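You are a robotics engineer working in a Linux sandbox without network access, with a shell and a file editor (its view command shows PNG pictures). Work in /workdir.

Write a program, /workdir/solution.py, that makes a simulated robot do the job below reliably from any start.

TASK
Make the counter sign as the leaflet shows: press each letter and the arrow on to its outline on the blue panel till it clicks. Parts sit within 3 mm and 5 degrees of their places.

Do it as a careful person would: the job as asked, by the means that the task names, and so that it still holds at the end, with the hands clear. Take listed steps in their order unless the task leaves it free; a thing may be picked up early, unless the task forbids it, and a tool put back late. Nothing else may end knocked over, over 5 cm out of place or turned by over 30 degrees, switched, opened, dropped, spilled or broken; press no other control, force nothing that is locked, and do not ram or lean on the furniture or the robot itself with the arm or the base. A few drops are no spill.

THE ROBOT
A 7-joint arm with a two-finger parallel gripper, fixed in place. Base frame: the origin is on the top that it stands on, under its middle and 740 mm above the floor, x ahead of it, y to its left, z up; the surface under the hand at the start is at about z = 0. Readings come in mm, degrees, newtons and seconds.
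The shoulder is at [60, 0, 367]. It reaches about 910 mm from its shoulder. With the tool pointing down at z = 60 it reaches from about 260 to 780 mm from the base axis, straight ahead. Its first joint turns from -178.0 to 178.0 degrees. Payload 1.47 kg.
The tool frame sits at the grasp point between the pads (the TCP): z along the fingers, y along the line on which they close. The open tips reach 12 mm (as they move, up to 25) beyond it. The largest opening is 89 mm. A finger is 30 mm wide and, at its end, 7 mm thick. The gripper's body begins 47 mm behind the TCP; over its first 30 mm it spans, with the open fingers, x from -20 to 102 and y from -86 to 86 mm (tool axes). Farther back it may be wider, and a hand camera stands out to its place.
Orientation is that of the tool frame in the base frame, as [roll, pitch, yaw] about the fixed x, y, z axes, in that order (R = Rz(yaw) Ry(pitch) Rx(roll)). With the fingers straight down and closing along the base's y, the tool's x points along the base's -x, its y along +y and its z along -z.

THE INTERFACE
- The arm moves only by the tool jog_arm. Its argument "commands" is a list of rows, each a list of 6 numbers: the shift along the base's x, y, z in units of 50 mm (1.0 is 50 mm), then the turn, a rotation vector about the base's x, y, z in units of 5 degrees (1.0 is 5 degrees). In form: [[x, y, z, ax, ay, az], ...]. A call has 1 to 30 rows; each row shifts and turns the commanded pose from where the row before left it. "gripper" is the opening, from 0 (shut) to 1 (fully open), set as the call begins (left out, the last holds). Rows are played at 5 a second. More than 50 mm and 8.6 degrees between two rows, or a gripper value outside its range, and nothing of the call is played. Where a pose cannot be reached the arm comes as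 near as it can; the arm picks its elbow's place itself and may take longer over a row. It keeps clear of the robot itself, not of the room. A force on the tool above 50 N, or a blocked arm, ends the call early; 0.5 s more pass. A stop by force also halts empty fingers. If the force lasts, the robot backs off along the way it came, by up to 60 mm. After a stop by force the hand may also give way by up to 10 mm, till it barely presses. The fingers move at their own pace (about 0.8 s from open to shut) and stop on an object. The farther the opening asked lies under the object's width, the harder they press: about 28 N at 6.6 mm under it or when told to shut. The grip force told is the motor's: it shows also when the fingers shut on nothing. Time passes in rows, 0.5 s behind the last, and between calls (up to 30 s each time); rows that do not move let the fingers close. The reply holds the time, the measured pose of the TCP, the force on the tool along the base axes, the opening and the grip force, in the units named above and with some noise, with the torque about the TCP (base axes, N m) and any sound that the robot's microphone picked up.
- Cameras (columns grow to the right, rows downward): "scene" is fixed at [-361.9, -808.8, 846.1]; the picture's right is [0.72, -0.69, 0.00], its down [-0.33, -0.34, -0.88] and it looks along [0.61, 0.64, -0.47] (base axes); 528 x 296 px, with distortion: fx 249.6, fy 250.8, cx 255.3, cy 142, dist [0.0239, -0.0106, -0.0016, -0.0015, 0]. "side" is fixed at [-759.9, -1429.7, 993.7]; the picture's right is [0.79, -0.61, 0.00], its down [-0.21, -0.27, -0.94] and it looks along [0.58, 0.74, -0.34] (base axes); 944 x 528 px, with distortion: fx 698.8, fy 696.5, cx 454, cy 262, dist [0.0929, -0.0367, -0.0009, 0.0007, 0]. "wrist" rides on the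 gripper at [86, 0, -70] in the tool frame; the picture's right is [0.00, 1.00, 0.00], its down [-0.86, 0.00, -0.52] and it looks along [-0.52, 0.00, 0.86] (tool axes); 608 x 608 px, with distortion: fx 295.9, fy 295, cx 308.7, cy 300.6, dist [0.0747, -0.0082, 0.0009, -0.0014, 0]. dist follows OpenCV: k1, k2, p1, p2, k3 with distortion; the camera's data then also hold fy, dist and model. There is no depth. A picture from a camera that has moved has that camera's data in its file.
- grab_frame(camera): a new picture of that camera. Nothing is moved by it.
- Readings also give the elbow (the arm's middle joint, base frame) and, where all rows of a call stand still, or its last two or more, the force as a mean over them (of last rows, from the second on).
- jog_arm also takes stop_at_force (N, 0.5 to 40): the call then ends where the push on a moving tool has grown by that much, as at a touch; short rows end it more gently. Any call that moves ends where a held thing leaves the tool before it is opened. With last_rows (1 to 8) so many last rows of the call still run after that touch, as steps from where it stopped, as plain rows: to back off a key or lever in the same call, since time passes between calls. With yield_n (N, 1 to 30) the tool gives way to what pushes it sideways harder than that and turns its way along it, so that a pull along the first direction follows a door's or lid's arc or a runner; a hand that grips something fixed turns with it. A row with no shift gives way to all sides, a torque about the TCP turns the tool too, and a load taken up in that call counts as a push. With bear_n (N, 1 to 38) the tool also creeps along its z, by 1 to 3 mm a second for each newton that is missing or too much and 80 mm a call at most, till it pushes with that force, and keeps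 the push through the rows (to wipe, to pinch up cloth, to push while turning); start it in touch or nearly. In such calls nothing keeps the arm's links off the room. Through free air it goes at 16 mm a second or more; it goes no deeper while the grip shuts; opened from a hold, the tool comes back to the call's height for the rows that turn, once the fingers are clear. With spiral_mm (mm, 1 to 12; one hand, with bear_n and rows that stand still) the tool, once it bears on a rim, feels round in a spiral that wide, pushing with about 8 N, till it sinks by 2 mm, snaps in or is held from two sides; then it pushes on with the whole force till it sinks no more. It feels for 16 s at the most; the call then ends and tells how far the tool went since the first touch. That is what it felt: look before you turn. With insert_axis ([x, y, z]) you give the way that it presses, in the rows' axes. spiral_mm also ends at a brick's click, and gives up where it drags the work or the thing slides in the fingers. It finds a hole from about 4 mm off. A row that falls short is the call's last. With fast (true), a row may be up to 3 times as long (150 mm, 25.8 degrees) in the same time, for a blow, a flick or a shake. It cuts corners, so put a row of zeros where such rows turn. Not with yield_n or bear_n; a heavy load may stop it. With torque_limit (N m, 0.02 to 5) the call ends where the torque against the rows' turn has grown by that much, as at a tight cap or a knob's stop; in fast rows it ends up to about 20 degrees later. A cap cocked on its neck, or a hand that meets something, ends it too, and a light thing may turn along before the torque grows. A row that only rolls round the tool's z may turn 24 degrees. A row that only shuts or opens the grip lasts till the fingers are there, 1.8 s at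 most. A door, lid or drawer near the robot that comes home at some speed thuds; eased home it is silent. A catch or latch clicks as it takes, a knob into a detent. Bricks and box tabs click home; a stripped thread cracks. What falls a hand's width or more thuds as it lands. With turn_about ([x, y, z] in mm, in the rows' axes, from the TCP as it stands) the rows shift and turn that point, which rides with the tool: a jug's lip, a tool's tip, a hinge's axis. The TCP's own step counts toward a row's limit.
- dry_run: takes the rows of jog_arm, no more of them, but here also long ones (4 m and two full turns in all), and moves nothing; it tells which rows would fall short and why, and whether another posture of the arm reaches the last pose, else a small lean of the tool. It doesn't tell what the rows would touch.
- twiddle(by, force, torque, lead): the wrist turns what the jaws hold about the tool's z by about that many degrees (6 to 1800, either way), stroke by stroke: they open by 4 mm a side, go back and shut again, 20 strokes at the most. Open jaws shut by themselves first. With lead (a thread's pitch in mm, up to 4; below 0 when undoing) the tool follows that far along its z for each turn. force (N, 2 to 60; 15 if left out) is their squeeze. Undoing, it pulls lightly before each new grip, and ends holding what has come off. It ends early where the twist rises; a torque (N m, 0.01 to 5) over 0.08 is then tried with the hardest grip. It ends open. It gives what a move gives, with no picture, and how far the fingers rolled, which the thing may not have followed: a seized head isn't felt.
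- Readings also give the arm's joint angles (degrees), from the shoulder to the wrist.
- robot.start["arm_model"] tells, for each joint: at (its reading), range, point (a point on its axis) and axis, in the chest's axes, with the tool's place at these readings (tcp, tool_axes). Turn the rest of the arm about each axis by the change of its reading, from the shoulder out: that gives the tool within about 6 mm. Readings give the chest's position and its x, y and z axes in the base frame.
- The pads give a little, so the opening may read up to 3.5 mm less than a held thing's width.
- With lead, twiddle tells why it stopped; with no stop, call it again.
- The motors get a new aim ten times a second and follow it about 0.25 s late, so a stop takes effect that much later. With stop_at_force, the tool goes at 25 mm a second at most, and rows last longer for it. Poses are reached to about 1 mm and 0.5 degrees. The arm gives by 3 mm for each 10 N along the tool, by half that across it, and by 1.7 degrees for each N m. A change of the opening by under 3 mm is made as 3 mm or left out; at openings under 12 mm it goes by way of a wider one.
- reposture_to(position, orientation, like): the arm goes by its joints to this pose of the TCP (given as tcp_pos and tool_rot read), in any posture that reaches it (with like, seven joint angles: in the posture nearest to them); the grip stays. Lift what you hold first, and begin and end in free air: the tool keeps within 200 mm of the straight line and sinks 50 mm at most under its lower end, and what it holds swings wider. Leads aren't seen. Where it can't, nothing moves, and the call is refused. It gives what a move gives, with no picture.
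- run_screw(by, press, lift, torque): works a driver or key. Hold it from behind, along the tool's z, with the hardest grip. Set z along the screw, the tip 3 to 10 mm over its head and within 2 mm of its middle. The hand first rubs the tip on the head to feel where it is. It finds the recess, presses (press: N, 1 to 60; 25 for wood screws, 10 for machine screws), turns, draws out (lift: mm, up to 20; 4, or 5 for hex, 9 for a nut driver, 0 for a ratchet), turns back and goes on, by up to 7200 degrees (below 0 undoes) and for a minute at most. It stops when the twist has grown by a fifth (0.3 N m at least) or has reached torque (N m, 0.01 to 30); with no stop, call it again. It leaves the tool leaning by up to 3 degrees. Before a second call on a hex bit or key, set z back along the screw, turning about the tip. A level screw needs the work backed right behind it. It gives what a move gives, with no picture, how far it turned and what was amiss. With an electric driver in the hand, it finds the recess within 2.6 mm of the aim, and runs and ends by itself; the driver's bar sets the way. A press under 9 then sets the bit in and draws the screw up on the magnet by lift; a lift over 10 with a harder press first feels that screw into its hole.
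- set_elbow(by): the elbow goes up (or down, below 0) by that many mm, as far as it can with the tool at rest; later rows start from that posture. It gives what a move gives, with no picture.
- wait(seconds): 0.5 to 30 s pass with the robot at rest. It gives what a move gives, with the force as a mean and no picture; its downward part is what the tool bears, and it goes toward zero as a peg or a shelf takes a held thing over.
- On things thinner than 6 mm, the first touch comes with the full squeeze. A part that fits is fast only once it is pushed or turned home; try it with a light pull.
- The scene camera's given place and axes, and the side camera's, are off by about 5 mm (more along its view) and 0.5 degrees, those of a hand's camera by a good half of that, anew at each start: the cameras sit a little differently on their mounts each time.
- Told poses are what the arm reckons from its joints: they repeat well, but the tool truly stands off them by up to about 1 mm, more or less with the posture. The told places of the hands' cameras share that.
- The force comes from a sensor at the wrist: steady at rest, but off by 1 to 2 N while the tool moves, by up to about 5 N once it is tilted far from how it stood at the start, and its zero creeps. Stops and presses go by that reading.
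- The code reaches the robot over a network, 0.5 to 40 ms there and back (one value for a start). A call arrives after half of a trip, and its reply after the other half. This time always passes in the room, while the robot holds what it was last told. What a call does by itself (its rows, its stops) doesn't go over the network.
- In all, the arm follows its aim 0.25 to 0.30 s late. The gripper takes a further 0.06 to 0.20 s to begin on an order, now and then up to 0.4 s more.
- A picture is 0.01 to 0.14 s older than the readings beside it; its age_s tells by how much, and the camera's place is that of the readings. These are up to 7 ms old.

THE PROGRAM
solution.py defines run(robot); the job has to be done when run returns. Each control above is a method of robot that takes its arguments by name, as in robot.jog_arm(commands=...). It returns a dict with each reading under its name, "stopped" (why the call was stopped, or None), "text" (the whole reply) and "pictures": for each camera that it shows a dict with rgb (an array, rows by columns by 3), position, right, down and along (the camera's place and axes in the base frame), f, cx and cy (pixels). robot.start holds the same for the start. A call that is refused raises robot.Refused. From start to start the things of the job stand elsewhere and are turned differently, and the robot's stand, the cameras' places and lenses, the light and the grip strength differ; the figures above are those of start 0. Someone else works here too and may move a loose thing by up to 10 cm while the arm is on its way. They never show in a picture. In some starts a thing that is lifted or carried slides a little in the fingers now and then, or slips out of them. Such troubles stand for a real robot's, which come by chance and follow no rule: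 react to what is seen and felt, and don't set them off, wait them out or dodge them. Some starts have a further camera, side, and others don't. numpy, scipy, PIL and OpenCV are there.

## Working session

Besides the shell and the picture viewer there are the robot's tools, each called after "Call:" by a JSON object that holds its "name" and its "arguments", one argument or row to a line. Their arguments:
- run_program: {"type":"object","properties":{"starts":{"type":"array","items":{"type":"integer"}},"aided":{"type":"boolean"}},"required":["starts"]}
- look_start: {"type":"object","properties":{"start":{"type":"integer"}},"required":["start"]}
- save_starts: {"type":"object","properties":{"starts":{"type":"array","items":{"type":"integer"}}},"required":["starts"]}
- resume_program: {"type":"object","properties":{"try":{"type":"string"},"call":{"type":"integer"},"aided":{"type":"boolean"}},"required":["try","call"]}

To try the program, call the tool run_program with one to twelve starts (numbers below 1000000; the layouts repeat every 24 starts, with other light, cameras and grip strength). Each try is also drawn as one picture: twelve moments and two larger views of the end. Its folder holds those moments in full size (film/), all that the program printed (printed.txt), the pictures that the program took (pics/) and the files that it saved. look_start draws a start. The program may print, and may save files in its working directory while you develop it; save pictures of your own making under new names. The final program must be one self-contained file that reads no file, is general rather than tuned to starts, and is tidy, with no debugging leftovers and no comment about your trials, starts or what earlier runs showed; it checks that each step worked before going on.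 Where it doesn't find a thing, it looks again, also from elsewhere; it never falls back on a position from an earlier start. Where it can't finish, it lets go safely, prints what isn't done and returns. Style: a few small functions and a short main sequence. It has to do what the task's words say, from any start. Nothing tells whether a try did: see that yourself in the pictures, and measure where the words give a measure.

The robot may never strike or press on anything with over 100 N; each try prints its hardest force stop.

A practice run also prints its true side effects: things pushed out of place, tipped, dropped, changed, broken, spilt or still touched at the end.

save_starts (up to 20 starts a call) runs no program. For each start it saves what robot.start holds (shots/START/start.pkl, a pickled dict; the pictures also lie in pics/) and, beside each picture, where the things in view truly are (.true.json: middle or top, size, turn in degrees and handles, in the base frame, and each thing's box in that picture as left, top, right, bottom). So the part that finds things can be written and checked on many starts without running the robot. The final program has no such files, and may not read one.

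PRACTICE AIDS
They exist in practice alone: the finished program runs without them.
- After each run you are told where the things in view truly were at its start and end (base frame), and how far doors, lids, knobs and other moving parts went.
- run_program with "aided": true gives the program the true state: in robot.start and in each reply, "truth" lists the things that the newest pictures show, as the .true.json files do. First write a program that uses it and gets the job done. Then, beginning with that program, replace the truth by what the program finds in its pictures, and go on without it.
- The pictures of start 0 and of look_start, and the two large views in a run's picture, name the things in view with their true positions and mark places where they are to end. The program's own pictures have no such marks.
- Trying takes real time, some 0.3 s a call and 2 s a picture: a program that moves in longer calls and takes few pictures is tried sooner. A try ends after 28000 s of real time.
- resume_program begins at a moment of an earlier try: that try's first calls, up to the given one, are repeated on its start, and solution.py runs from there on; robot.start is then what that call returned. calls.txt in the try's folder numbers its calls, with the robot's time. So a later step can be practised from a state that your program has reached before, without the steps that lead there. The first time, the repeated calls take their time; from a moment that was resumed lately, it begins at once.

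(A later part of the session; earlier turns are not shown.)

Call:
{"name": "run_program", "arguments": {
  "starts": [63,64,65,66,67,68,69,70,71,72,73,74]
}}

```text
start 63: the program ran to its end; ended at 519 s after 417 calls; force stops 2, the hardest at 51 N; side effects: none; picture: runs/015_start63/film.png
truly, at the start (base frame, mm): blue sign panel middle [540.0, 53.0, 9.0], turned -69.0 degrees; letter p middle [390.0, -117.0, 17.0], turned 140.0 degrees; letter a middle [226.0, -167.0, 17.0], turned 134.0 degrees; letter y middle [637.0, 264.0, 17.0], turned 52.0 degrees; sign arrow middle [762.0, 265.0, 17.0], turned 50.0 degrees; letter h middle [339.0, -172.0, 17.0], turned -77.0 degrees; letter e middle [288.0, -234.0, 14.0], turned -139.0 degrees; letter r middle [720.0, 330.0, 17.0], turned -25.0 degrees; letter e middle [700.0, 202.0, 17.0], turned 38.0 degrees; left letter board middle [297.0, -112.0, 5.0], turned 52.0 degrees; orange work shirt middle [175.0, -571.0, 11.0], its own corners (two of the hem, then the upper outer ends) [[31.0, -492.0, 9.0], [96.0, -426.0, 10.0], [207.0, -461.0, 10.0], [65.0, -603.0, 10.0]], the middle of its top edge [45.0, -441.0, 2.0], 29% lying open
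truly, at the end (base frame, mm): blue sign panel middle [540.0, 53.0, 9.0], turned -70.0 degrees; letter p middle [545.0, 156.0, 20.0], turned -70.0 degrees; letter a middle [567.0, 96.0, 20.0], turned -70.0 degrees; letter y middle [589.0, 36.0, 20.0], turned -69.0 degrees; sign arrow middle [611.0, -24.0, 20.0], turned -70.0 degrees; letter h middle [470.0, 129.0, 20.0], turned 110.0 degrees; letter e middle [492.0, 69.0, 20.0], turned -70.0 degrees; letter r middle [514.0, 8.0, 20.0], turned -70.0 degrees; letter e middle [536.0, -51.0, 20.0], turned -70.0 degrees; right letter board middle [700.0, 264.0, 5.0], turned 46.0 degrees; counter sign leaflet middle [336.0, 305.0, 133.0], turned 45.0 degrees; left letter board middle [297.0, -112.0, 5.0], turned 52.0 degrees
arrow: the part slipped out of the fingers
The sign is made: all parts have clicked home.

start 64: the program ran to its end; ended at 450 s after 371 calls; force stops 0; side effects: none; picture: runs/015_start64/film.png
truly, at the start (base frame, mm): blue sign panel middle [506.0, -139.0, 9.0], turned -42.0 degrees; letter p middle [694.0, -324.0, 17.0], turned -44.0 degrees; letter a middle [617.0, -407.0, 17.0], turned -80.0 degrees; letter y middle [264.0, -115.0, 14.0], turned -58.0 degrees; sign arrow middle [279.0, 88.0, 17.0], turned -112.0 degrees; letter h middle [766.0, -363.0, 17.0], turned -5.0 degrees; letter e middle [693.0, -471.0, 17.0], turned 77.0 degrees; letter r middle [219.0, 15.0, 17.0], turned 129.0 degrees; letter e middle [344.0, 11.0, 17.0], turned 126.0 degrees; counter sign leaflet middle [348.0, -392.0, 133.0], turned 136.0 degrees; right letter board middle [282.0, 13.0, 5.0], turned 134.0 degrees; left letter board middle [669.0, -370.0, 5.0], turned 138.0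 degrees
truly, at the end (base frame, mm): blue sign panel middle [506.0, -139.0, 9.0], turned -42.0 degrees; letter p middle [462.0, -44.0, 20.0], turned -42.0 degrees; letter a middle [510.0, -88.0, 20.0], turned -42.0 degrees; letter y middle [557.0, -131.0, 20.0], turned -43.0 degrees; sign arrow middle [605.0, -174.0, 20.0], turned -42.0 degrees; letter h middle [408.0, -103.0, 20.0], turned 138.0 degrees; letter e middle [456.0, -147.0, 20.0], turned -43.0 degrees; letter r middle [504.0, -190.0, 20.0], turned -42.0 degrees; letter e middle [550.0, -233.0, 20.0], turned -42.0 degrees; counter sign leaflet middle [348.0, -392.0, 133.0], turned 136.0 degrees; right letter board middle [283.0, 15.0, 5.0], turned 134.0 degrees; left letter board middle [669.0, -370.0, 5.0], turned 138.0 degrees
truly, parts that move: brown spares carton back bottom flap turns from 90 (shut) to 0 (open) degrees: 0 at the start, 0 to 0 on the way, 0 at the end; brown spares carton right bottom flap turns from 90 (shut) to 0 (open) degrees: -0 at the start, -0 to -0 on the way, -0 at the end; brown spares carton left bottom flap turns from 90 (shut) to 0 (open) degrees: 0 at the start, 0 to 0 on the way, 0 at the end; brown spares carton front bottom flap turns from 90 (shut) to 0 (open) degrees: 0 at the start, 0 to 0 on the way, 0 at the end
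E: the part slipped out of the fingers
E: the part slipped out of the fingers
The sign is made: all parts have clicked home.

start 65: the program ran to its end; ended at 397 s after 322 calls; force stops 0; side effects: none; picture: runs/015_start65/film.png
truly, at the start (base frame, mm): blue sign panel middle [391.0, 311.0, 9.0], turned -179.0 degrees; letter p middle [625.0, 389.0, 17.0], turned -110.0 degrees; letter a middle [597.0, 259.0, 17.0], turned 29.0 degrees; letter y middle [169.0, 266.0, 17.0], turned -174.0 degrees; sign arrow middle [35.0, 379.0, 17.0], turned 138.0 degrees; letter h middle [733.0, 399.0, 16.0], turned -64.0 degrees; letter e middle [679.0, 269.0, 17.0], turned -79.0 degrees; letter r middle [92.0, 290.0, 17.0], turned -137.0 degrees; letter e middle [171.0, 409.0, 15.0], turned 168.0 degrees; right letter board middle [125.0, 310.0, 5.0], turned -180.0 degrees
truly, at the end (base frame, mm): blue sign panel middle [391.0, 311.0, 9.0], turned -179.0 degrees; letter p middle [488.0, 273.0, 20.0], turned -179.0 degrees; letter a middle [424.0, 272.0, 20.0], turned -179.0 degrees; letter y middle [360.0, 270.0, 20.0], turned -178.0 degrees; sign arrow middle [296.0, 269.0, 20.0], turned -179.0 degrees; letter h middle [486.0, 353.0, 20.0], turned 1.0 degrees; letter e middle [422.0, 352.0, 20.0], turned -179.0 degrees; letter r middle [357.0, 350.0, 20.0], turned -179.0 degrees; letter e middle [294.0, 349.0, 20.0], turned -179.0 degrees; counter sign leaflet middle [449.0, 60.0, 133.0], turned -174.0 degrees; right letter board middle [125.0, 310.0, 5.0], turned -180.0 degrees; left letter board middle [679.0, 307.0, 5.0], turned 175.0 degrees
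truly, parts that move: brown spares carton left bottom flap turns from 90 (shut) to 0 (open) degrees: 0 at the start, 0 to 0 on the way, 0 at the end; brown spares carton back bottom flap turns from 90 (shut) to 0 (open) degrees: 0 at the start, 0 to 0 on the way, 0 at the end; brown spares carton front bottom flap turns from 90 (shut) to 0 (open) degrees: 0 at the start, 0 to 0 on the way, 0 at the end
The sign is made: all parts have clicked home.

start 66: the program ran to its end; ended at 413 s after 314 calls; force stops 0; side effects: none; picture: runs/015_start66/film.png
truly, at the start (base frame, mm): blue sign panel middle [513.0, 1.0, 9.0], turned -153.0 degrees; letter p middle [637.0, -137.0, 17.0], turned 124.0 degrees; letter a middle [574.0, -205.0, 17.0], turned -35.0 degrees; letter y middle [287.0, 71.0, 17.0], turned 78.0 degrees; sign arrow middle [291.0, 229.0, 17.0], turned 43.0 degrees; letter h middle [677.0, -208.0, 17.0], turned 57.0 degrees; letter e middle [636.0, -306.0, 17.0], turned 110.0 degrees; letter r middle [218.0, 212.0, 17.0], turned 44.0 degrees; letter e middle [379.0, 179.0, 17.0], turned 153.0 degrees; right letter board middle [271.0, 164.0, 5.0], turned 134.0 degrees; counter sign leaflet middle [305.0, -259.0, 133.0], turned 138.0 degrees
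truly, at the end (base frame, mm): blue sign panel middle [513.0, 0.0, 9.0], turned -153.0 degrees; letter p middle [616.0, 9.0, 20.0], turned -153.0 degrees; letter a middle [560.0, -20.0, 20.0], turned -153.0 degrees; letter y middle [503.0, -50.0, 20.0], turned -153.0 degrees; sign arrow middle [445.0, -80.0, 20.0], turned -153.0 degrees; letter h middle [580.0, 80.0, 20.0], turned 27.0 degrees; letter e middle [523.0, 51.0, 20.0], turned -153.0 degrees; letter r middle [465.0, 21.0, 20.0], turned -153.0 degrees; letter e middle [409.0, -8.0, 20.0], turned -153.0 degrees; left letter board middle [650.0, -226.0, 5.0], turned 138.0 degrees; counter sign leaflet middle [305.0, -259.0, 133.0], turned 138.0 degrees; right letter board middle [271.0, 164.0, 5.0], turned 134.0 degrees
truly, parts that move: brown spares carton left bottom flap turns from 90 (shut) to 0 (open) degrees: 0 at the start, 0 to 0 on the way, 0 at the end; brown spares carton front bottom flap turns from 90 (shut) to 0 (open) degrees: 0 at the start, 0 to 0 on the way, 0 at the end
The sign is made: all parts have clicked home.

start 67: the program ran to its end; ended at 430 s after 361 calls; force stops 1, the hardest at 51 N; side effects: none; picture: runs/015_start67/film.png
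truly, at the start (base frame, mm): blue sign panel middle [502.0, -64.0, 9.0], turned 135.0 degrees; letter p middle [808.0, -274.0, 17.0], turned 36.0 degrees; letter a middle [615.0, -292.0, 17.0], turned 45.0 degrees; letter y middle [330.0, 59.0, 17.0], turned -15.0 degrees; sign arrow middle [289.0, 218.0, 17.0], turned 176.0 degrees; letter h middle [771.0, -204.0, 17.0], turned 141.0 degrees; letter e middle [680.0, -344.0, 17.0], turned -152.0 degrees; letter r middle [268.0, 121.0, 17.0], turned -59.0 degrees; letter e middle [407.0, 96.0, 16.0], turned 127.0 degrees; counter sign leaflet middle [321.0, -226.0, 133.0], turned 139.0 degrees
truly, at the end (base frame, mm): blue sign panel middle [502.0, -64.0, 9.0], turned 135.0 degrees; letter p middle [542.0, -160.0, 20.0], turned 135.0 degrees; letter a middle [496.0, -115.0, 20.0], turned 136.0 degrees; letter y middle [451.0, -69.0, 20.0], turned 135.0 degrees; sign arrow middle [406.0, -24.0, 20.0], turned 135.0 degrees; letter h middle [598.0, -103.0, 20.0], turned -45.0 degrees; letter e middle [553.0, -58.0, 20.0], turned 135.0 degrees; letter r middle [507.0, -12.0, 20.0], turned 135.0 degrees; letter e middle [462.0, 33.0, 20.0], turned 135.0 degrees; counter sign leaflet middle [321.0, -226.0, 133.0], turned 139.0 degrees; right letter board middle [308.0, 131.0, 5.0], turned 135.0 degrees; left letter board middle [704.0, -260.0, 5.0], turned 139.0 degrees
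The sign is made: all parts have clicked home.

start 68: the program ran to its end; ended at 411 s after 328 calls; force stops 0; side effects: none; picture: runs/015_start68/film.png
truly, at the start (base frame, mm): blue sign panel middle [537.0, -99.0, 9.0], turned 135.0 degrees; letter p middle [672.0, -235.0, 17.0], turned -66.0 degrees; letter a middle [631.0, -317.0, 17.0], turned 179.0 degrees; letter y middle [280.0, 25.0, 17.0], turned 94.0 degrees; sign arrow middle [327.0, 135.0, 17.0], turned -31.0 degrees; letter h middle [768.0, -306.0, 17.0], turned 4.0 degrees; letter e middle [708.0, -405.0, 15.0], turned -135.0 degrees; letter r middle [248.0, 121.0, 17.0], turned 120.0 degrees; letter e middle [396.0, 73.0, 17.0], turned 48.0 degrees; counter sign leaflet middle [357.0, -275.0, 133.0], turned 134.0 degrees; left letter board middle [732.0, -294.0, 5.0], turned 135.0 degrees; right letter board middle [310.0, 109.0, 5.0], turned 125.0 degrees
truly, at the end (base frame, mm): blue sign panel middle [538.0, -99.0, 9.0], turned 135.0 degrees; letter p middle [577.0, -195.0, 20.0], turned 135.0 degrees; letter a middle [532.0, -150.0, 20.0], turned 135.0 degrees; letter y middle [487.0, -105.0, 20.0], turned 135.0 degrees; sign arrow middle [441.0, -59.0, 20.0], turned 135.0 degrees; letter h middle [634.0, -139.0, 20.0], turned -45.0 degrees; letter e middle [588.0, -94.0, 20.0], turned 135.0 degrees; letter r middle [543.0, -48.0, 20.0], turned 135.0 degrees; letter e middle [498.0, -3.0, 20.0], turned 135.0 degrees; counter sign leaflet middle [357.0, -275.0, 133.0], turned 134.0 degrees; left letter board middle [732.0, -294.0, 5.0], turned 135.0 degrees; right letter board middle [309.0, 110.0, 5.0], turned 125.0 degrees
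truly, parts that move: brown spares carton left bottom flap turns from 90 (shut) to 0 (open) degrees: 0 at the start, 0 to 0 on the way, 0 at the end; brown spares carton front bottom flap turns from 90 (shut) to 0 (open) degrees: 0 at the start, 0 to 0 on the way, 0 at the end; brown spares carton back bottom flap turns from 90 (shut) to 0 (open) degrees: 0 at the start, 0 to 0 on the way, 0 at the end; brown spares carton right bottom flap turns from 90 (shut) to 0 (open) degrees: -0 at the start, -0 to -0 on the way, -0 at the end
The sign is made: all parts have clicked home.

start 69: the program ran to its end; ended at 456 s after 349 calls; force stops 0; side effects: none; picture: runs/015_start69/film.png
truly, at the start (base frame, mm): blue sign panel middle [458.0, -80.0, 9.0], turned 133.0 degrees; letter p middle [666.0, -198.0, 17.0], turned 122.0 degrees; letter a middle [572.0, -317.0, 17.0], turned -14.0 degrees; letter y middle [226.0, 0.0, 17.0], turned -108.0 degrees; sign arrow middle [217.0, 179.0, 17.0], turned -42.0 degrees; letter h middle [744.0, -317.0, 17.0], turned -66.0 degrees; letter e middle [706.0, -383.0, 15.0], turned 128.0 degrees; letter r middle [190.0, 97.0, 17.0], turned 126.0 degrees; letter e middle [260.0, 72.0, 17.0], turned -75.0 degrees; right letter board middle [253.0, 92.0, 5.0], turned 131.0 degrees
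truly, at the end (base frame, mm): blue sign panel middle [457.0, -80.0, 9.0], turned 133.0 degrees; letter p middle [493.0, -178.0, 20.0], turned 133.0 degrees; letter a middle [450.0, -131.0, 20.0], turned 133.0 degrees; letter y middle [406.0, -84.0, 20.0], turned 133.0 degrees; sign arrow middle [362.0, -36.0, 20.0], turned 132.0 degrees; letter h middle [552.0, -124.0, 20.0], turned 133.0 degrees; letter e middle [508.0, -77.0, 20.0], turned 133.0 degrees; letter r middle [464.0, -29.0, 20.0], turned 133.0 degrees; letter e middle [422.0, 17.0, 20.0], turned 133.0 degrees; counter sign leaflet middle [282.0, -279.0, 133.0], turned 137.0 degrees; right letter board middle [253.0, 92.0, 5.0], turned 131.0 degrees; left letter board middle [656.0, -299.0, 5.0], turned 131.0 degrees
truly, parts that move: brown spares carton left bottom flap turns from 90 (shut) to 0 (open) degrees: 0 at the start, 0 to 0 on the way, 0 at the end; brown spares carton front bottom flap turns from 90 (shut) to 0 (open) degrees: 0 at the start, 0 to 0 on the way, 0 at the end; brown spares carton back bottom flap turns from 90 (shut) to 0 (open) degrees: 0 at the start, 0 to 0 on the way, 0 at the end
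Y: the part slipped out of the fingers
The sign is made: all parts have clicked home.

start 70: the program ran to its end; ended at 390 s after 333 calls; force stops 0; side effects: none; picture: runs/015_start70/film.png
truly, at the start (base frame, mm): blue sign panel middle [249.0, 322.0, 9.0], turned 7.0 degrees; letter p middle [211.0, 500.0, 17.0], turned -21.0 degrees; letter a middle [287.0, 526.0, 17.0], turned 157.0 degrees; letter y middle [344.0, 71.0, 17.0], turned -79.0 degrees; sign arrow middle [333.0, -68.0, 16.0], turned -89.0 degrees; letter h middle [307.0, 640.0, 17.0], turned -41.0 degrees; letter e middle [373.0, 629.0, 17.0], turned -11.0 degrees; letter r middle [329.0, -1.0, 17.0], turned 87.0 degrees; letter e middle [221.0, 93.0, 17.0], turned -54.0 degrees; left letter board middle [293.0, 571.0, 5.0], turned -98.0 degrees; counter sign leaflet middle [536.0, 355.0, 133.0], turned -93.0 degrees
truly, at the end (base frame, mm): blue sign panel middle [249.0, 322.0, 9.0], turned 7.0 degrees; letter p middle [149.0, 350.0, 20.0], turned 7.0 degrees; letter a middle [212.0, 358.0, 20.0], turned 7.0 degrees; letter y middle [276.0, 365.0, 20.0], turned 7.0 degrees; sign arrow middle [340.0, 373.0, 20.0], turned 7.0 degrees; letter h middle [159.0, 270.0, 20.0], turned 7.0 degrees; letter e middle [222.0, 278.0, 20.0], turned 7.0 degrees; letter r middle [287.0, 286.0, 20.0], turned 7.0 degrees; letter e middle [349.0, 294.0, 20.0], turned 7.0 degrees; counter sign leaflet middle [536.0, 355.0, 133.0], turned -93.0 degrees; left letter board middle [293.0, 571.0, 5.0], turned -98.0 degrees; right letter board middle [304.0, 23.0, 5.0], turned -85.0 degrees
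E: the part slipped out of the fingers
The sign is made: all parts have clicked home.

start 71: the program ran to its end; ended at 447 s after 348 calls; force stops 0; side effects: none; picture: runs/015_start71/film.png
truly, at the start (base frame, mm): blue sign panel middle [310.0, -400.0, 9.0], turned 90.0 degrees; letter p middle [399.0, -593.0, 15.0], turned -62.0 degrees; letter a middle [244.0, -643.0, 17.0], turned 93.0 degrees; letter y middle [208.0, -166.0, 13.0], turned -6.0 degrees; sign arrow middle [352.0, -50.0, 17.0], turned 106.0 degrees; letter h middle [382.0, -763.0, 17.0], turned 20.0 degrees; letter e middle [265.0, -738.0, 17.0], turned -138.0 degrees; letter r middle [362.0, -145.0, 17.0], turned 24.0 degrees; letter e middle [336.0, -217.0, 17.0], turned -73.0 degrees; counter sign leaflet middle [77.0, -479.0, 133.0], turned 95.0 degrees
truly, at the end (base frame, mm): blue sign panel middle [310.0, -400.0, 9.0], turned 90.0 degrees; letter p middle [270.0, -496.0, 20.0], turned 90.0 degrees; letter a middle [270.0, -432.0, 20.0], turned 90.0 degrees; letter y middle [270.0, -368.0, 20.0], turned 90.0 degrees; sign arrow middle [270.0, -304.0, 20.0], turned 90.0 degrees; letter h middle [350.0, -496.0, 20.0], turned 90.0 degrees; letter e middle [350.0, -432.0, 20.0], turned 90.0 degrees; letter r middle [350.0, -367.0, 20.0], turned 90.0 degrees; letter e middle [350.0, -304.0, 20.0], turned 90.0 degrees; counter sign leaflet middle [77.0, -479.0, 133.0], turned 95.0 degrees; left letter board middle [300.0, -668.0, 5.0], turned 88.0 degrees; right letter board middle [310.0, -125.0, 5.0], turned 90.0 degrees
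truly, parts that move: brown spares carton left bottom flap turns from 90 (shut) to 0 (open) degrees: 0 at the start, 0 to 0 on the way, 0 at the end; brown spares carton front bottom flap turns from 90 (shut) to 0 (open) degrees: 0 at the start, 0 to 0 on the way, 0 at the end; brown spares carton back bottom flap turns from 90 (shut) to 0 (open) degrees: 0 at the start, 0 to 0 on the way, 0 at the end
E: the part slipped out of the fingers
The sign is made: all parts have clicked home.

start 72: the program ran to its end; ended at 389 s after 304 calls; force stops 0; side effects: none; picture: runs/015_start72/film.png
truly, at the start (base frame, mm): blue sign panel middle [286.0, -191.0, 9.0], turned -97.0 degrees; letter p middle [247.0, 83.0, 17.0], turned -153.0 degrees; letter a middle [388.0, 45.0, 15.0], turned -140.0 degrees; letter y middle [373.0, -446.0, 17.0], turned -99.0 degrees; sign arrow middle [288.0, -400.0, 17.0], turned -123.0 degrees; letter h middle [237.0, 169.0, 16.0], turned 71.0 degrees; letter e middle [327.0, 128.0, 17.0], turned -79.0 degrees; letter r middle [321.0, -532.0, 17.0], turned 118.0 degrees; letter e middle [203.0, -391.0, 17.0], turned 67.0 degrees; counter sign leaflet middle [576.0, -247.0, 133.0], turned -93.0 degrees; right letter board middle [290.0, -475.0, 5.0], turned -90.0 degrees; left letter board middle [287.0, 80.0, 5.0], turned -84.0 degrees
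truly, at the end (base frame, mm): blue sign panel middle [286.0, -191.0, 9.0], turned -97.0 degrees; letter p middle [338.0, -100.0, 20.0], turned -97.0 degrees; letter a middle [330.0, -164.0, 20.0], turned -97.0 degrees; letter y middle [322.0, -227.0, 20.0], turned -97.0 degrees; sign arrow middle [315.0, -291.0, 20.0], turned -97.0 degrees; letter h middle [258.0, -91.0, 20.0], turned 83.0 degrees; letter e middle [251.0, -154.0, 20.0], turned -97.0 degrees; letter r middle [243.0, -219.0, 20.0], turned -97.0 degrees; letter e middle [235.0, -281.0, 20.0], turned -97.0 degrees; counter sign leaflet middle [576.0, -247.0, 133.0], turned -93.0 degrees; left letter board middle [287.0, 80.0, 5.0], turned -84.0 degrees; right letter board middle [290.0, -475.0, 5.0], turned -90.0 degrees
The sign is made: all parts have clicked home.

start 73: the program ran to its end; ended at 388 s after 312 calls; force stops 0; side effects: none; picture: runs/015_start73/film.png
truly, at the start (base frame, mm): blue sign panel middle [451.0, -67.0, 9.0], turned 137.0 degrees; letter p middle [629.0, -223.0, 17.0], turned -140.0 degrees; letter a middle [556.0, -281.0, 17.0], turned 133.0 degrees; letter y middle [239.0, 11.0, 17.0], turned 69.0 degrees; sign arrow middle [222.0, 235.0, 17.0], turned -141.0 degrees; letter h middle [705.0, -247.0, 17.0], turned 130.0 degrees; letter e middle [670.0, -344.0, 17.0], turned -140.0 degrees; letter r middle [189.0, 70.0, 17.0], turned 131.0 degrees; letter e middle [270.0, 160.0, 17.0], turned 78.0 degrees; counter sign leaflet middle [314.0, -313.0, 133.0], turned 134.0 degrees; left letter board middle [618.0, -275.0, 5.0], turned 140.0 degrees
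truly, at the end (base frame, mm): blue sign panel middle [451.0, -68.0, 9.0], turned 138.0 degrees; letter p middle [495.0, -162.0, 20.0], turned 138.0 degrees; letter a middle [447.0, -119.0, 20.0], turned 138.0 degrees; letter y middle [400.0, -76.0, 20.0], turned 138.0 degrees; sign arrow middle [353.0, -32.0, 20.0], turned 138.0 degrees; letter h middle [549.0, -103.0, 20.0], turned -42.0 degrees; letter e middle [501.0, -60.0, 20.0], turned 138.0 degrees; letter r middle [453.0, -16.0, 20.0], turned 138.0 degrees; letter e middle [407.0, 27.0, 20.0], turned 138.0 degrees; counter sign leaflet middle [314.0, -313.0, 133.0], turned 134.0 degrees; left letter board middle [618.0, -275.0, 5.0], turned 140.0 degrees; right letter board middle [227.0, 125.0, 5.0], turned 140.0 degrees
truly, parts that move: brown spares carton left bottom flap turns from 90 (shut) to 0 (open) degrees: 0 at the start, 0 to 0 on the way, 0 at the end; brown spares carton front bottom flap turns from 90 (shut) to 0 (open) degrees: 0 at the start, 0 to 0 on the way, 0 at the end; brown spares carton back bottom flap turns from 90 (shut) to 0 (open) degrees: 0 at the start, 0 to 0 on the way, 0 at the end; brown spares carton right bottom flap turns from 90 (shut) to 0 (open) degrees: -0 at the start, -0 to -0 on the way, -0 at the end
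The sign is made: all parts have clicked home.

start 74: the program ran to its end; ended at 404 s after 323 calls; force stops 0; side effects: none; picture: runs/015_start74/film.png
truly, at the start (base frame, mm): blue sign panel middle [504.0, -73.0, 9.0], turned 66.0 degrees; letter p middle [708.0, -209.0, 17.0], turned 92.0 degrees; letter a middle [629.0, -263.0, 17.0], turned 28.0 degrees; letter y middle [242.0, 19.0, 17.0], turned 123.0 degrees; sign arrow middle [256.0, 211.0, 17.0], turned 32.0 degrees; letter h middle [745.0, -328.0, 17.0], turned -92.0 degrees; letter e middle [670.0, -415.0, 17.0], turned -176.0 degrees; letter r middle [190.0, 92.0, 17.0], turned 133.0 degrees; letter e middle [306.0, 70.0, 17.0], turned -65.0 degrees; counter sign leaflet middle [284.0, -324.0, 133.0], turned 133.0 degrees; left letter board middle [661.0, -294.0, 5.0], turned 135.0 degrees
truly, at the end (base frame, mm): blue sign panel middle [504.0, -73.0, 9.0], turned 66.0 degrees; letter p middle [428.0, -144.0, 20.0], turned 66.0 degrees; letter a middle [454.0, -86.0, 20.0], turned 66.0 degrees; letter y middle [480.0, -27.0, 20.0], turned 67.0 degrees; sign arrow middle [507.0, 32.0, 20.0], turned 66.0 degrees; letter h middle [501.0, -177.0, 20.0], turned 66.0 degrees; letter e middle [527.0, -118.0, 20.0], turned 66.0 degrees; letter r middle [554.0, -59.0, 20.0], turned 66.0 degrees; letter e middle [580.0, -1.0, 20.0], turned 66.0 degrees; left letter board middle [661.0, -294.0, 5.0], turned 135.0 degrees; counter sign leaflet middle [284.0, -324.0, 133.0], turned 133.0 degrees; right letter board middle [253.0, 94.0, 5.0], turned 138.0 degrees
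truly, parts that move: brown spares carton left bottom flap turns from 90 (shut) to 0 (open) degrees: 0 at the start, 0 to 0 on the way, 0 at the end; brown spares carton back bottom flap turns from 90 (shut) to 0 (open) degrees: 0 at the start, 0 to 0 on the way, 0 at the end; brown spares carton right bottom flap turns from 90 (shut) to 0 (open) degrees: -0 at the start, -0 to -0 on the way, -0 at the end; brown spares carton front bottom flap turns from 90 (shut) to 0 (open) degrees: 0 at the start, 0 to 0 on the way, 0 at the end
The sign is made: all parts have clicked home.
```

```bash
cd /workdir && ls && ls runs | tail -30 && cat dev/final.sh && wc -l parts/*.py
```

```text
dev
parts
pics
runs
shots
solution.py
start0
011_start49
011_start50
011_start51
011_start52
011_start53
011_start54
012_start55
012_start57
013_start55
013_start57
014_start56
014_start58
014_start59
014_start60
014_start61
014_start62
014_start75
014_start78
015_start63
015_start64
015_start65
015_start66
015_start67
015_start68
015_start69
015_start70
015_start71
015_start72
015_start73
015_start74
cd /workdir; cat parts/*.py | grep -v "^ *log(" > solution.py; python3 -c "import ast;ast.parse(open('solution.py').read())"; grep -n "log(" solution.py; wc -l solution.py
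   83 parts/a_geom.py
  111 parts/b_shapes.py
  194 parts/c_vision.py
  148 parts/d_find.py
  264 parts/e_arm.py
  125 parts/f_plan.py
  416 parts/g_job.py
 1341 total
```

```bash
cd /workdir && cat parts/a_geom.py parts/b_shapes.py parts/c_vision.py
```

```text
"""Assemble the PAY HERE counter sign: find each part, set it on its studs and press it home."""
import re
from dataclasses import dataclass
from functools import lru_cache
from itertools import islice, product

import cv2
import numpy as np
from scipy import ndimage
from scipy.optimize import least_squares
from scipy.spatial.transform import Rotation

# ---------------------------------------------------------------- poses (4 x 4; mm and degrees)


def pose(rotation=np.eye(3), position=(0, 0, 0)):
    matrix = np.eye(4)
    matrix[:3, :3], matrix[:3, 3] = rotation, position
    return matrix


def shift(x=0.0, y=0.0, z=0.0):
    return pose(position=(x, y, z))


def spin(x=0.0, y=0.0, z=0.0):
    return pose(Rotation.from_rotvec([x, y, z], degrees=True).as_matrix())


def twist(six):
    return shift(*six[:3]) @ spin(*six[3:])


def untwist(matrix):
    return np.r_[matrix[:3, 3], Rotation.from_matrix(matrix[:3, :3]).as_rotvec(degrees=True)]


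def inverse(matrix):
    return pose(matrix[:3, :3].T, -matrix[:3, :3].T @ matrix[:3, 3])


def carry(matrix, points):
    return np.asarray(points) @ matrix[:3, :3].T + matrix[:3, 3]


def gap(first, second):
    """Distance and angle between two poses."""
    six = untwist(inverse(first) @ second)
    return np.linalg.norm(six[:3]), np.linalg.norm(six[3:])


def close(first, second, distance, angle):
    return bool(np.all(np.less(gap(first, second), (distance, angle))))


def heading(matrix):
    return np.degrees(np.arctan2(matrix[1, 0] - matrix[0, 1], matrix[0, 0] + matrix[1, 1]))


def tilt(matrix):
    return np.degrees(np.arccos(np.clip(matrix[2, 2], -1, 1)))


def slant(matrix):
    """The tilt of a flat thing, whichever side is up."""
    return min(tilt(matrix), 180 - tilt(matrix))


def levelled(matrix, z):
    return shift(*matrix[:2, 3], z) @ spin(z=heading(matrix))


def wrap(degrees):
    return (degrees + 180) % 360 - 180


def unit(vectors):
    return vectors / (np.linalg.norm(vectors, axis=-1, keepdims=True) + 1e-12)


def grid(*axes):
    return np.stack(np.meshgrid(*axes, indexing="ij"), -1).reshape(-1, len(axes)).astype(float)


# ---------------------------------------------------------------- the kit


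def arc(x, y, radius, first, last, count):
    angles = np.radians(np.linspace(first, last, count))
    return list(zip(x + radius * np.cos(angles), y + radius * np.sin(angles)))


# Rims run counter-clockwise and holes clockwise, about the middle of each part.
SHAPES = {
    "P": [[(-21, -26), (-9, -26), (-9, -8), *arc(4, 9, 17, -90, 90, 11), (-21, 26)],
          [(-9, 3.5), (-9, 14.5), *arc(4, 9, 5.5, 90, -90, 6)]],
    "A": [[(-24, -26), (-11, -26), (-7.8, -16), (7.8, -16), (11, -26), (24, -26), (7, 26), (-7, 26)],
          [(-4.7, -6), (0, 9.5), (4.7, -6)]],
    "Y": [[(-6.2, -26), (6.2, -26), (6.2, -4), (23, 26), (8.5, 26), (0, 9), (-8.5, 26), (-23, 26), (-6.2, -4)]],
    "arrow": [[(-23.5, -8), (-0.5, -8), (-0.5, -23), (23.5, 0), (-0.5, 23), (-0.5, 8), (-23.5, 8)]],
    "H": [[(-21, -26), (-9, -26), (-9, -5.5), (9, -5.5), (9, -26), (21, -26), (21, 26), (9, 26), (9, 5.5),
           (-9, 5.5), (-9, 26), (-21, 26)]],
    "E": [[(-19, -26), (19, -26), (19, -14), (-7, -14), (-7, -5.5), (15, -5.5), (15, 5.5), (-7, 5.5), (-7, 14),
           (19, 14), (19, 26), (-19, 26)]],
    "R": [[(-22, -26), (-10, -26), (-10, -8), (-2, -8), (8, -26), (22, -26), *arc(3, 9, 17, -61, 90, 10), (-22, 26)],
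          [(-10, 3.5), (-10, 14.5), *arc(3, 9, 5.5, 90, -90, 6)]],
}
# The leaflet's steps in their order: part, and its place on the panel.
STEPS = [("P", -96, 40), ("A", -32, 40), ("Y", 32, 40), ("arrow", 96.5, 40),
         ("H", -96, -40), ("E", -32, -40), ("R", 33, -40), ("E", 96, -40)]
# The point of each part's face that lies midway between its two studs.
PRESS_POINTS = {"P": (-15, 0), "A": (0, -15), "Y": (0, -9), "arrow": (-3, 0), "H": (0, 0), "E": (-1, 10), "R": (-2, 0)}
# The half turn that brings a part's back up and leaves its shape as it was, where there is one.
SYMMETRY = {"A": spin(y=180), "Y": spin(y=180), "H": spin(y=180), "E": spin(180), "arrow": spin(180)}
HALF = 8.0                  # half of a part's thickness
PANEL_TOP, STUD, BOARD_TOP = 12.0, 6.0, 9.0
PANEL_HALF = np.array([145.0, 95.0])
BORDER = [(-139.7, -89.7), (139.7, -89.7), (139.7, 89.7), (-139.7, 89.7)]
OUTLINE_INSET = 0.85
PRINT_SCALE = np.array([286 / 290, 186 / 190, 1])       # the print stops short of the panel's rim


def along_loops(loops, spacing, margin):
    """Points along polygon sides, clear of the corners, and their outward normals."""
    points, normals = [], []
    for loop in map(np.array, loops):
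        for first, second in zip(loop, np.roll(loop, -1, 0)):
            length = np.linalg.norm(second - first)
            count = max(1, int((length - 2 * margin) / spacing + 1))
            for part in (np.linspace(margin, length - margin, count) / length if count > 1 else [0.5]):
                points.append([*(first + part * (second - first)), 0])
                normals.append([(second - first)[1] / length, (first - second)[0] / length, 0])
    return np.array(points), np.array(normals)


@lru_cache(None)
def depth_map(name):
    """Signed distance into a part's face, at 4 cells a millimetre."""
    face = np.zeros((641, 641), np.uint8)
    cv2.fillPoly(face, [np.int32(np.array(loop) * 64 + 5120) for loop in SHAPES[name]], 1, shift=4)
    return (ndimage.distance_transform_edt(face) - ndimage.distance_transform_edt(1 - face)) / 4


def depth_in(name, points):
    cells = np.clip(np.rint(points[..., :2] * 4).astype(int) + 320, 0, 640)
    return depth_map(name)[cells[..., 1], cells[..., 0]]


def corners(name):
    return np.array([(x, y, z) for x, y in SHAPES[name][0] for z in (-HALF, HALF)])


@lru_cache(None)
def prism_edges(name):
    """Points on a part's top, bottom and upright edges: place, direction and the normals of both sides."""
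    points, normals = along_loops(SHAPES[name], 1.5, 1.2)
    tangents = np.cross([0, 0, 1], normals)
    rows = [np.c_[points + (0, 0, z), tangents, normals, normals] for z in (HALF, -HALF)]
    for loop in SHAPES[name]:
        sides = along_loops([loop], 1e3, 0)[1]
        for corner, before, after in zip(loop, np.roll(sides, 1, 0), sides):
            rows.append([[*corner, z, 0, 0, 1, *before, *after] for z in np.linspace(-6, 6, 7)])
    return np.split(np.vstack(rows), 4, axis=1)


def seen_edges(name, eye):
    """The edges of a part that an eye sees: place, direction, outward normal, and which lie against the background."""
    points, tangents, before, after = prism_edges(name)
    side = (1, 1, np.sign(eye[2]))
    rays, normals = eye * side - points, unit(before + after)
    contour = (np.sum(rays * before, 1) > 0) != (np.sum(rays * after, 1) > 0)
    heights = np.linspace(-HALF, HALF, 17) - points[:, 2:]
    path = (points + 0.9 * normals)[:, None] + heights[..., None] * (rays / rays[:, 2:])[:, None]
    inside = depth_in(name, path) > 0
    keep = ~(inside & (heights > 0)).any(1) & (contour | (tangents[:, 2] == 0))
    return points[keep] * side, tangents[keep], normals[keep], ~inside.any(1)[keep]


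@lru_cache(None)
def printed_lines(step):
    """Points and normals of the outline printed for a step, or of the panel's border for None."""
    if step is None:
        points, normals = along_loops([BORDER], 2.5, 8)
    else:
        name, x, y = STEPS[step]
        points, normals = along_loops(SHAPES[name], 2.5, 2.5)
        points = points - OUTLINE_INSET * normals + (x, y, 0)
    return points * PRINT_SCALE, normals


def seat(step):
    """Where a step's part sits, in the frame of the panel's face."""
    return shift(*STEPS[step][1:], HALF)


# ---------------------------------------------------------------- seeing


class View:
    """A picture with its camera; `mount` corrects the camera's told place."""

    def __init__(self, picture, mount=np.eye(4)):
        axes = np.array([picture["right"], picture["down"], picture["along"]]).T
        self.told = pose(Rotation.from_matrix(axes).as_matrix(), picture["position"])
        self.eye = self.told @ mount
        self.focal = np.array([picture["f"], picture.get("fy", picture["f"])])
        self.centre = np.array([picture["cx"], picture["cy"]])
        self.dist = picture.get("dist", np.zeros(5))
        self.rgb = cv2.GaussianBlur(np.float32(picture["rgb"]), (0, 0), 0.7)
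        red, green, blue = cv2.split(self.rgb)
        low, high = self.rgb.min(2), self.rgb.max(2)
        self.white = low - 0.7 * (high - low)
        self.yellow = np.minimum(red, green) - 1.3 * blue
        self.ink = (2 * red + green) / 3
        self.blue = np.clip((blue - green) / (0.4 * green + 5), 0, 1)
        self.table = np.float32((green > 1.15 * red) & (green > blue) & (green > 35))
        self.level = np.median(green[self.table > 0] if self.table.mean() > 0.03 else green[:len(green) // 2])
        dark = ndimage.binary_opening((high < 0.5 * self.level) & (high - low < 0.18 * self.level), iterations=3)
        dark[int(self.centre[1] + 0.78 * self.focal[1]):] = True
        patches = ndimage.label(dark)[0]
        self.hand = np.float32(patches == patches[-1, 0])       # the dark patch that joins the picture's foot
        pale = cv2.morphologyEx(np.float32(low > 0.65 * high), cv2.MORPH_OPEN, np.ones((11, 11)))
        self.covered = np.maximum(self.hand, pale)

    def channel(self, name):
        return self.yellow if name == "arrow" else self.white

    def pixels(self, points):
        local = carry(inverse(self.eye), points)
        x, y = np.moveaxis(np.clip(local[..., :2] / np.maximum(local[..., 2:], 1e-3), -1.6, 1.6), -1, 0)
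        k1, k2, p1, p2, k3 = self.dist
        r2 = x * x + y * y
        gain = 1 + r2 * (k1 + r2 * (k2 + r2 * k3))
        bent = np.stack([x * gain + 2 * p1 * x * y + p2 * (r2 + 2 * x * x),
                         y * gain + 2 * p2 * x * y + p1 * (r2 + 2 * y * y)], -1)
        return bent * self.focal + self.centre

    def read(self, image, pixels, outside=np.nan):
        pixels = np.float32(pixels)
        return cv2.remap(image, pixels[..., 0], pixels[..., 1], cv2.INTER_LINEAR, borderValue=(outside,) * 3)

    def flatten(self, image, plane, half, cell):
        """The image as it lies on a plane's square of 2 * half; rows run along its y and columns along its x."""
        y, x = np.mgrid[-half:half + 0.1:cell, -half:half + 0.1:cell]
        return self.read(image, self.pixels(carry(plane, np.stack([x, y, 0 * x], -1))))

    def across(self, place, points, tangents, normals):
        """Pixels of a thing's edge points, and the outward direction across each edge."""
        pixels = self.pixels(carry(place, points))
        ways = unit(self.pixels(carry(place, points + 0.1 * tangents)) - pixels)[:, ::-1] * (1, -1)
        outward = self.pixels(carry(place, points + 0.1 * normals)) - pixels
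        return pixels, ways * np.sign(np.sum(ways * outward, 1, keepdims=True))

    def profiles(self, image, pixels, ways, reach):
        """The image across each edge, two samples a pixel."""
        offsets = np.arange(-2 * reach, 2 * reach + 1) / 2
        return self.read(image, pixels[:, None] + offsets[:, None] * ways[:, None])


def peaks(responses, floor):
    """Offset in pixels of each row's best peak, near ones preferred, and how far to trust it."""
    responses = np.nan_to_num(responses)
    left, middle, right = responses[:, :-2], responses[:, 1:-1], responses[:, 2:]
    offsets = (np.arange(middle.shape[1]) - middle.shape[1] // 2) / 2
    merit = np.sqrt(np.abs(middle)) * ((middle > left) & (middle >= right) & (middle > 0))
    best = (merit / (1 + (offsets / offsets[-1]) ** 2)).argmax(1)
    left, middle, right, merit = (array[np.arange(len(best)), best] for array in (left, middle, right, merit))
    fine = np.clip(0.25 * (left - right) / np.minimum(left - 2 * middle + right, -1e-6), -0.5, 0.5)
    return offsets[best] + fine, np.clip(merit ** 2 / floor - 0.5, 0, 1)


def part_edges(view, name, place, reach):
    """Where the picture shows a part's edges: points, pixels, directions, offsets, trust and outward sign."""
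    points, tangents, normals, free = seen_edges(name, carry(inverse(place), view.eye[:3, 3]))
    pixels, ways = view.across(place, points, tangents, normals)
    colour = view.profiles(view.channel(name), pixels, ways, reach + 1)
    light = view.profiles(view.ink, pixels, ways, reach + 1)
    fall, crease = colour[:, :-2] - colour[:, 2:], light[:, :-2] - light[:, 2:]
    offsets, trust = peaks(np.where(free[:, None], fall, np.maximum(crease, -0.5 * crease)), np.where(free, 6, 4))
    shown = view.read(view.hand, (pixels - 3 * ways)[None])[0] < 0.5
    return [array[shown] for array in (points, pixels, ways, offsets, trust, free * 1.0)]


def panel_lines(view, done, place, reach):
    """Like part_edges, for the panel's border, its open outlines and the parts of the first `done` steps."""
    points, normals = map(np.vstack, zip(*map(printed_lines, [None, *range(done, len(STEPS))])))
    pixels, ways = view.across(place, points, np.cross([0, 0, 1], normals), normals)
    ink = view.profiles(view.ink, pixels, ways, reach + 4)
    left, middle, right = ink[:, :-14], ink[:, 7:-7], ink[:, 14:]
    ridge = np.where(middle > np.maximum(left, right) - 3, middle - (left + right) / 2, 0)
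    offsets, trust = peaks(ridge, 10)
    shown = view.profiles(view.covered, pixels, ways, 4).max(1) < 0.5
    found = [[array[shown] for array in (points, pixels, ways, offsets, trust, 0 * trust)]]
    for step in range(done):
        points, *rest = part_edges(view, STEPS[step][0], place @ seat(step), reach)
        found.append([array[::3] for array in (carry(seat(step), points), *rest)])
    return [np.concatenate(arrays) for arrays in zip(*found)]


def align(view, measure, place, slack, reaches):
    """Draw a pose on to measured edges, within `slack` (mm, degrees) of where it begins; also gives the match."""
    first, swell = place, 0.0
    stiffness = np.diag(1 / np.r_[slack, 0.3] ** 2)
    nudges = [twist(0.01 * row) for row in np.eye(6)]
    for reach in reaches:
        points, pixels, ways, offsets, trust, outward = measure(place, reach)
        if trust.sum() < 20:
            return place, 0.0
        slopes = [np.sum((view.pixels(carry(place @ nudge, points)) - pixels) * ways, 1) / 0.01 for nudge in nudges]
        slopes, moved = np.column_stack([*slopes, outward]), np.r_[untwist(inverse(first) @ place), swell]
        offsets, step = offsets - swell * outward, np.zeros(7)
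        for spread in (0.6 * reach, 0.3 * reach, 0.2 * reach):
            weights = trust / (1 + ((offsets - slopes @ step) / spread) ** 2) ** 2 / reach ** 2
            step = np.linalg.solve((slopes.T * weights) @ slopes + stiffness,
                                   (slopes.T * weights) @ offsets - stiffness @ moved)
        place, swell = place @ twist(step[:6]), swell + step[6]
    hits = trust * np.exp(-((offsets - slopes @ step) / 0.8) ** 2)
    return place, hits.sum() / max(len(hits), 130)


def fit_part(view, name, guess, tilt_slack):
    scale = view.focal[0] / np.linalg.norm(guess[:3, 3] - view.eye[:3, 3])
    wide = max(3, round(3 * scale))
    slack, reaches = (8, 8, 5, tilt_slack, tilt_slack, 15), [wide, wide, max(3, wide // 2), 3, 2, 2, 2]
    return align(view, lambda place, reach: part_edges(view, name, place, reach), guess, slack, reaches)


def fit_panel(view, done, guess, slack=(10, 10, 3, 0.4, 0.4, 5)):
    return align(view, lambda place, reach: panel_lines(view, done, place, reach), guess, slack, [9, 9, 6, 4, 3, 2, 2])


def sketch(name, rotation):
    """A part as seen along z from above, at 1 mm a pixel: its face 1, its sides a half."""
    canvas = np.zeros((160, 160), np.uint8)
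    faces, near = [], np.copysign(HALF, rotation[2, 2])
    for loop in SHAPES[name]:
        top, foot = (np.int32((np.c_[loop, np.full(len(loop), z)] @ rotation[:2].T) * 32 + 1272) for z in (near, -near))
        for side in np.stack([top, np.roll(top, 1, 0), np.roll(foot, 1, 0), foot], 1):
            cv2.fillConvexPoly(canvas, side, 128, shift=4)
        faces.append(top)
    cv2.fillPoly(canvas, faces, 255, shift=4)
    return cv2.resize(canvas, (80, 80), interpolation=cv2.INTER_AREA).astype(np.float32) / 255


def match_part(view, name, point, rotations, radius=18, keep=3):
    """The best poses of a part within `radius` of a point, out of these rotations: (pose, match), best first."""
    back = unit(view.eye[:3, 3] - point)
    across = unit(np.cross(view.eye[:3, 1], -back))
    screen = pose(np.column_stack([across, np.cross(back, across), back]), point)
    patch = cv2.GaussianBlur(view.flatten(view.channel(name), screen, radius + 39.5, 1), (0, 0), 1.0)
    slope = np.nan_to_num(np.gradient(patch))
    slope /= np.hypot(*slope) + 4
    rims = -np.float32(np.gradient(slope[0], axis=0) + np.gradient(slope[1], axis=1))
    found = []
    for rotation in rotations:
        drawn = sketch(name, screen[:3, :3].T @ rotation)
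        _, best, _, (x, y) = cv2.minMaxLoc(cv2.matchTemplate(rims, drawn, cv2.TM_CCORR))
        found.append((best / np.hypot(*np.gradient(drawn)).sum(), rotation, x - radius, y - radius))
    found.sort(key=lambda entry: -entry[0])
    fits = []
    for _, rotation, x, y in found[:keep]:
        ray = carry(screen, [x, y, 0]) - view.eye[:3, 3]
        guess = pose(rotation, view.eye[:3, 3] + ray * (point[2] - view.eye[2, 3]) / ray[2])
        fits.append(fit_part(view, name, guess, 12 if slant(guess) > 5 else 1))
    return sorted(fits, key=lambda fit: -fit[1])


def read_face(view, name, place):
    """Of the flat side that a part turns to the camera: how blue it is, its sockets, and whether it is the back."""
    side = np.copysign(HALF, carry(inverse(place), view.eye[:3, 3])[2])
    ink, blue = (view.flatten(image, place @ shift(z=side), 30, 0.5) for image in (view.ink, view.blue))
    inside = (depth_in(name, np.mgrid[-30:30.1:0.5, -30:30.1:0.5].T) > 4) & np.isfinite(ink)
    ink = np.nan_to_num(ink)
    filled = cv2.morphologyEx(ink, cv2.MORPH_CLOSE, cv2.getStructuringElement(cv2.MORPH_ELLIPSE, (15, 15)))
    pits = (1 - ink / (filled + 1)) * inside
    sockets = np.sum((pits > 0.25) & (pits == ndimage.maximum_filter(pits, 31)))
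    return blue[inside].mean() if inside.any() else 1, sockets, side < 0


def tipped(tilts, ways, yaws):
    """Rotations at these tilts, with so many directions of tilt and so many turns of the part."""
    return [(spin(z=360 * way / ways) @ spin(angle) @ spin(z=360 * yaw / yaws))[:3, :3]
            for angle, way, yaw in product(tilts, range(ways), range(yaws))]


LYING, LEANING = tipped([0], 1, 45), tipped([19], 6, 36)
OVERTURNED = tipped([180], 1, 45) + tipped([161], 6, 36)
STEEP = tipped([42, 138], 12, 30) + tipped([65, 90, 115], 24, 30)
```

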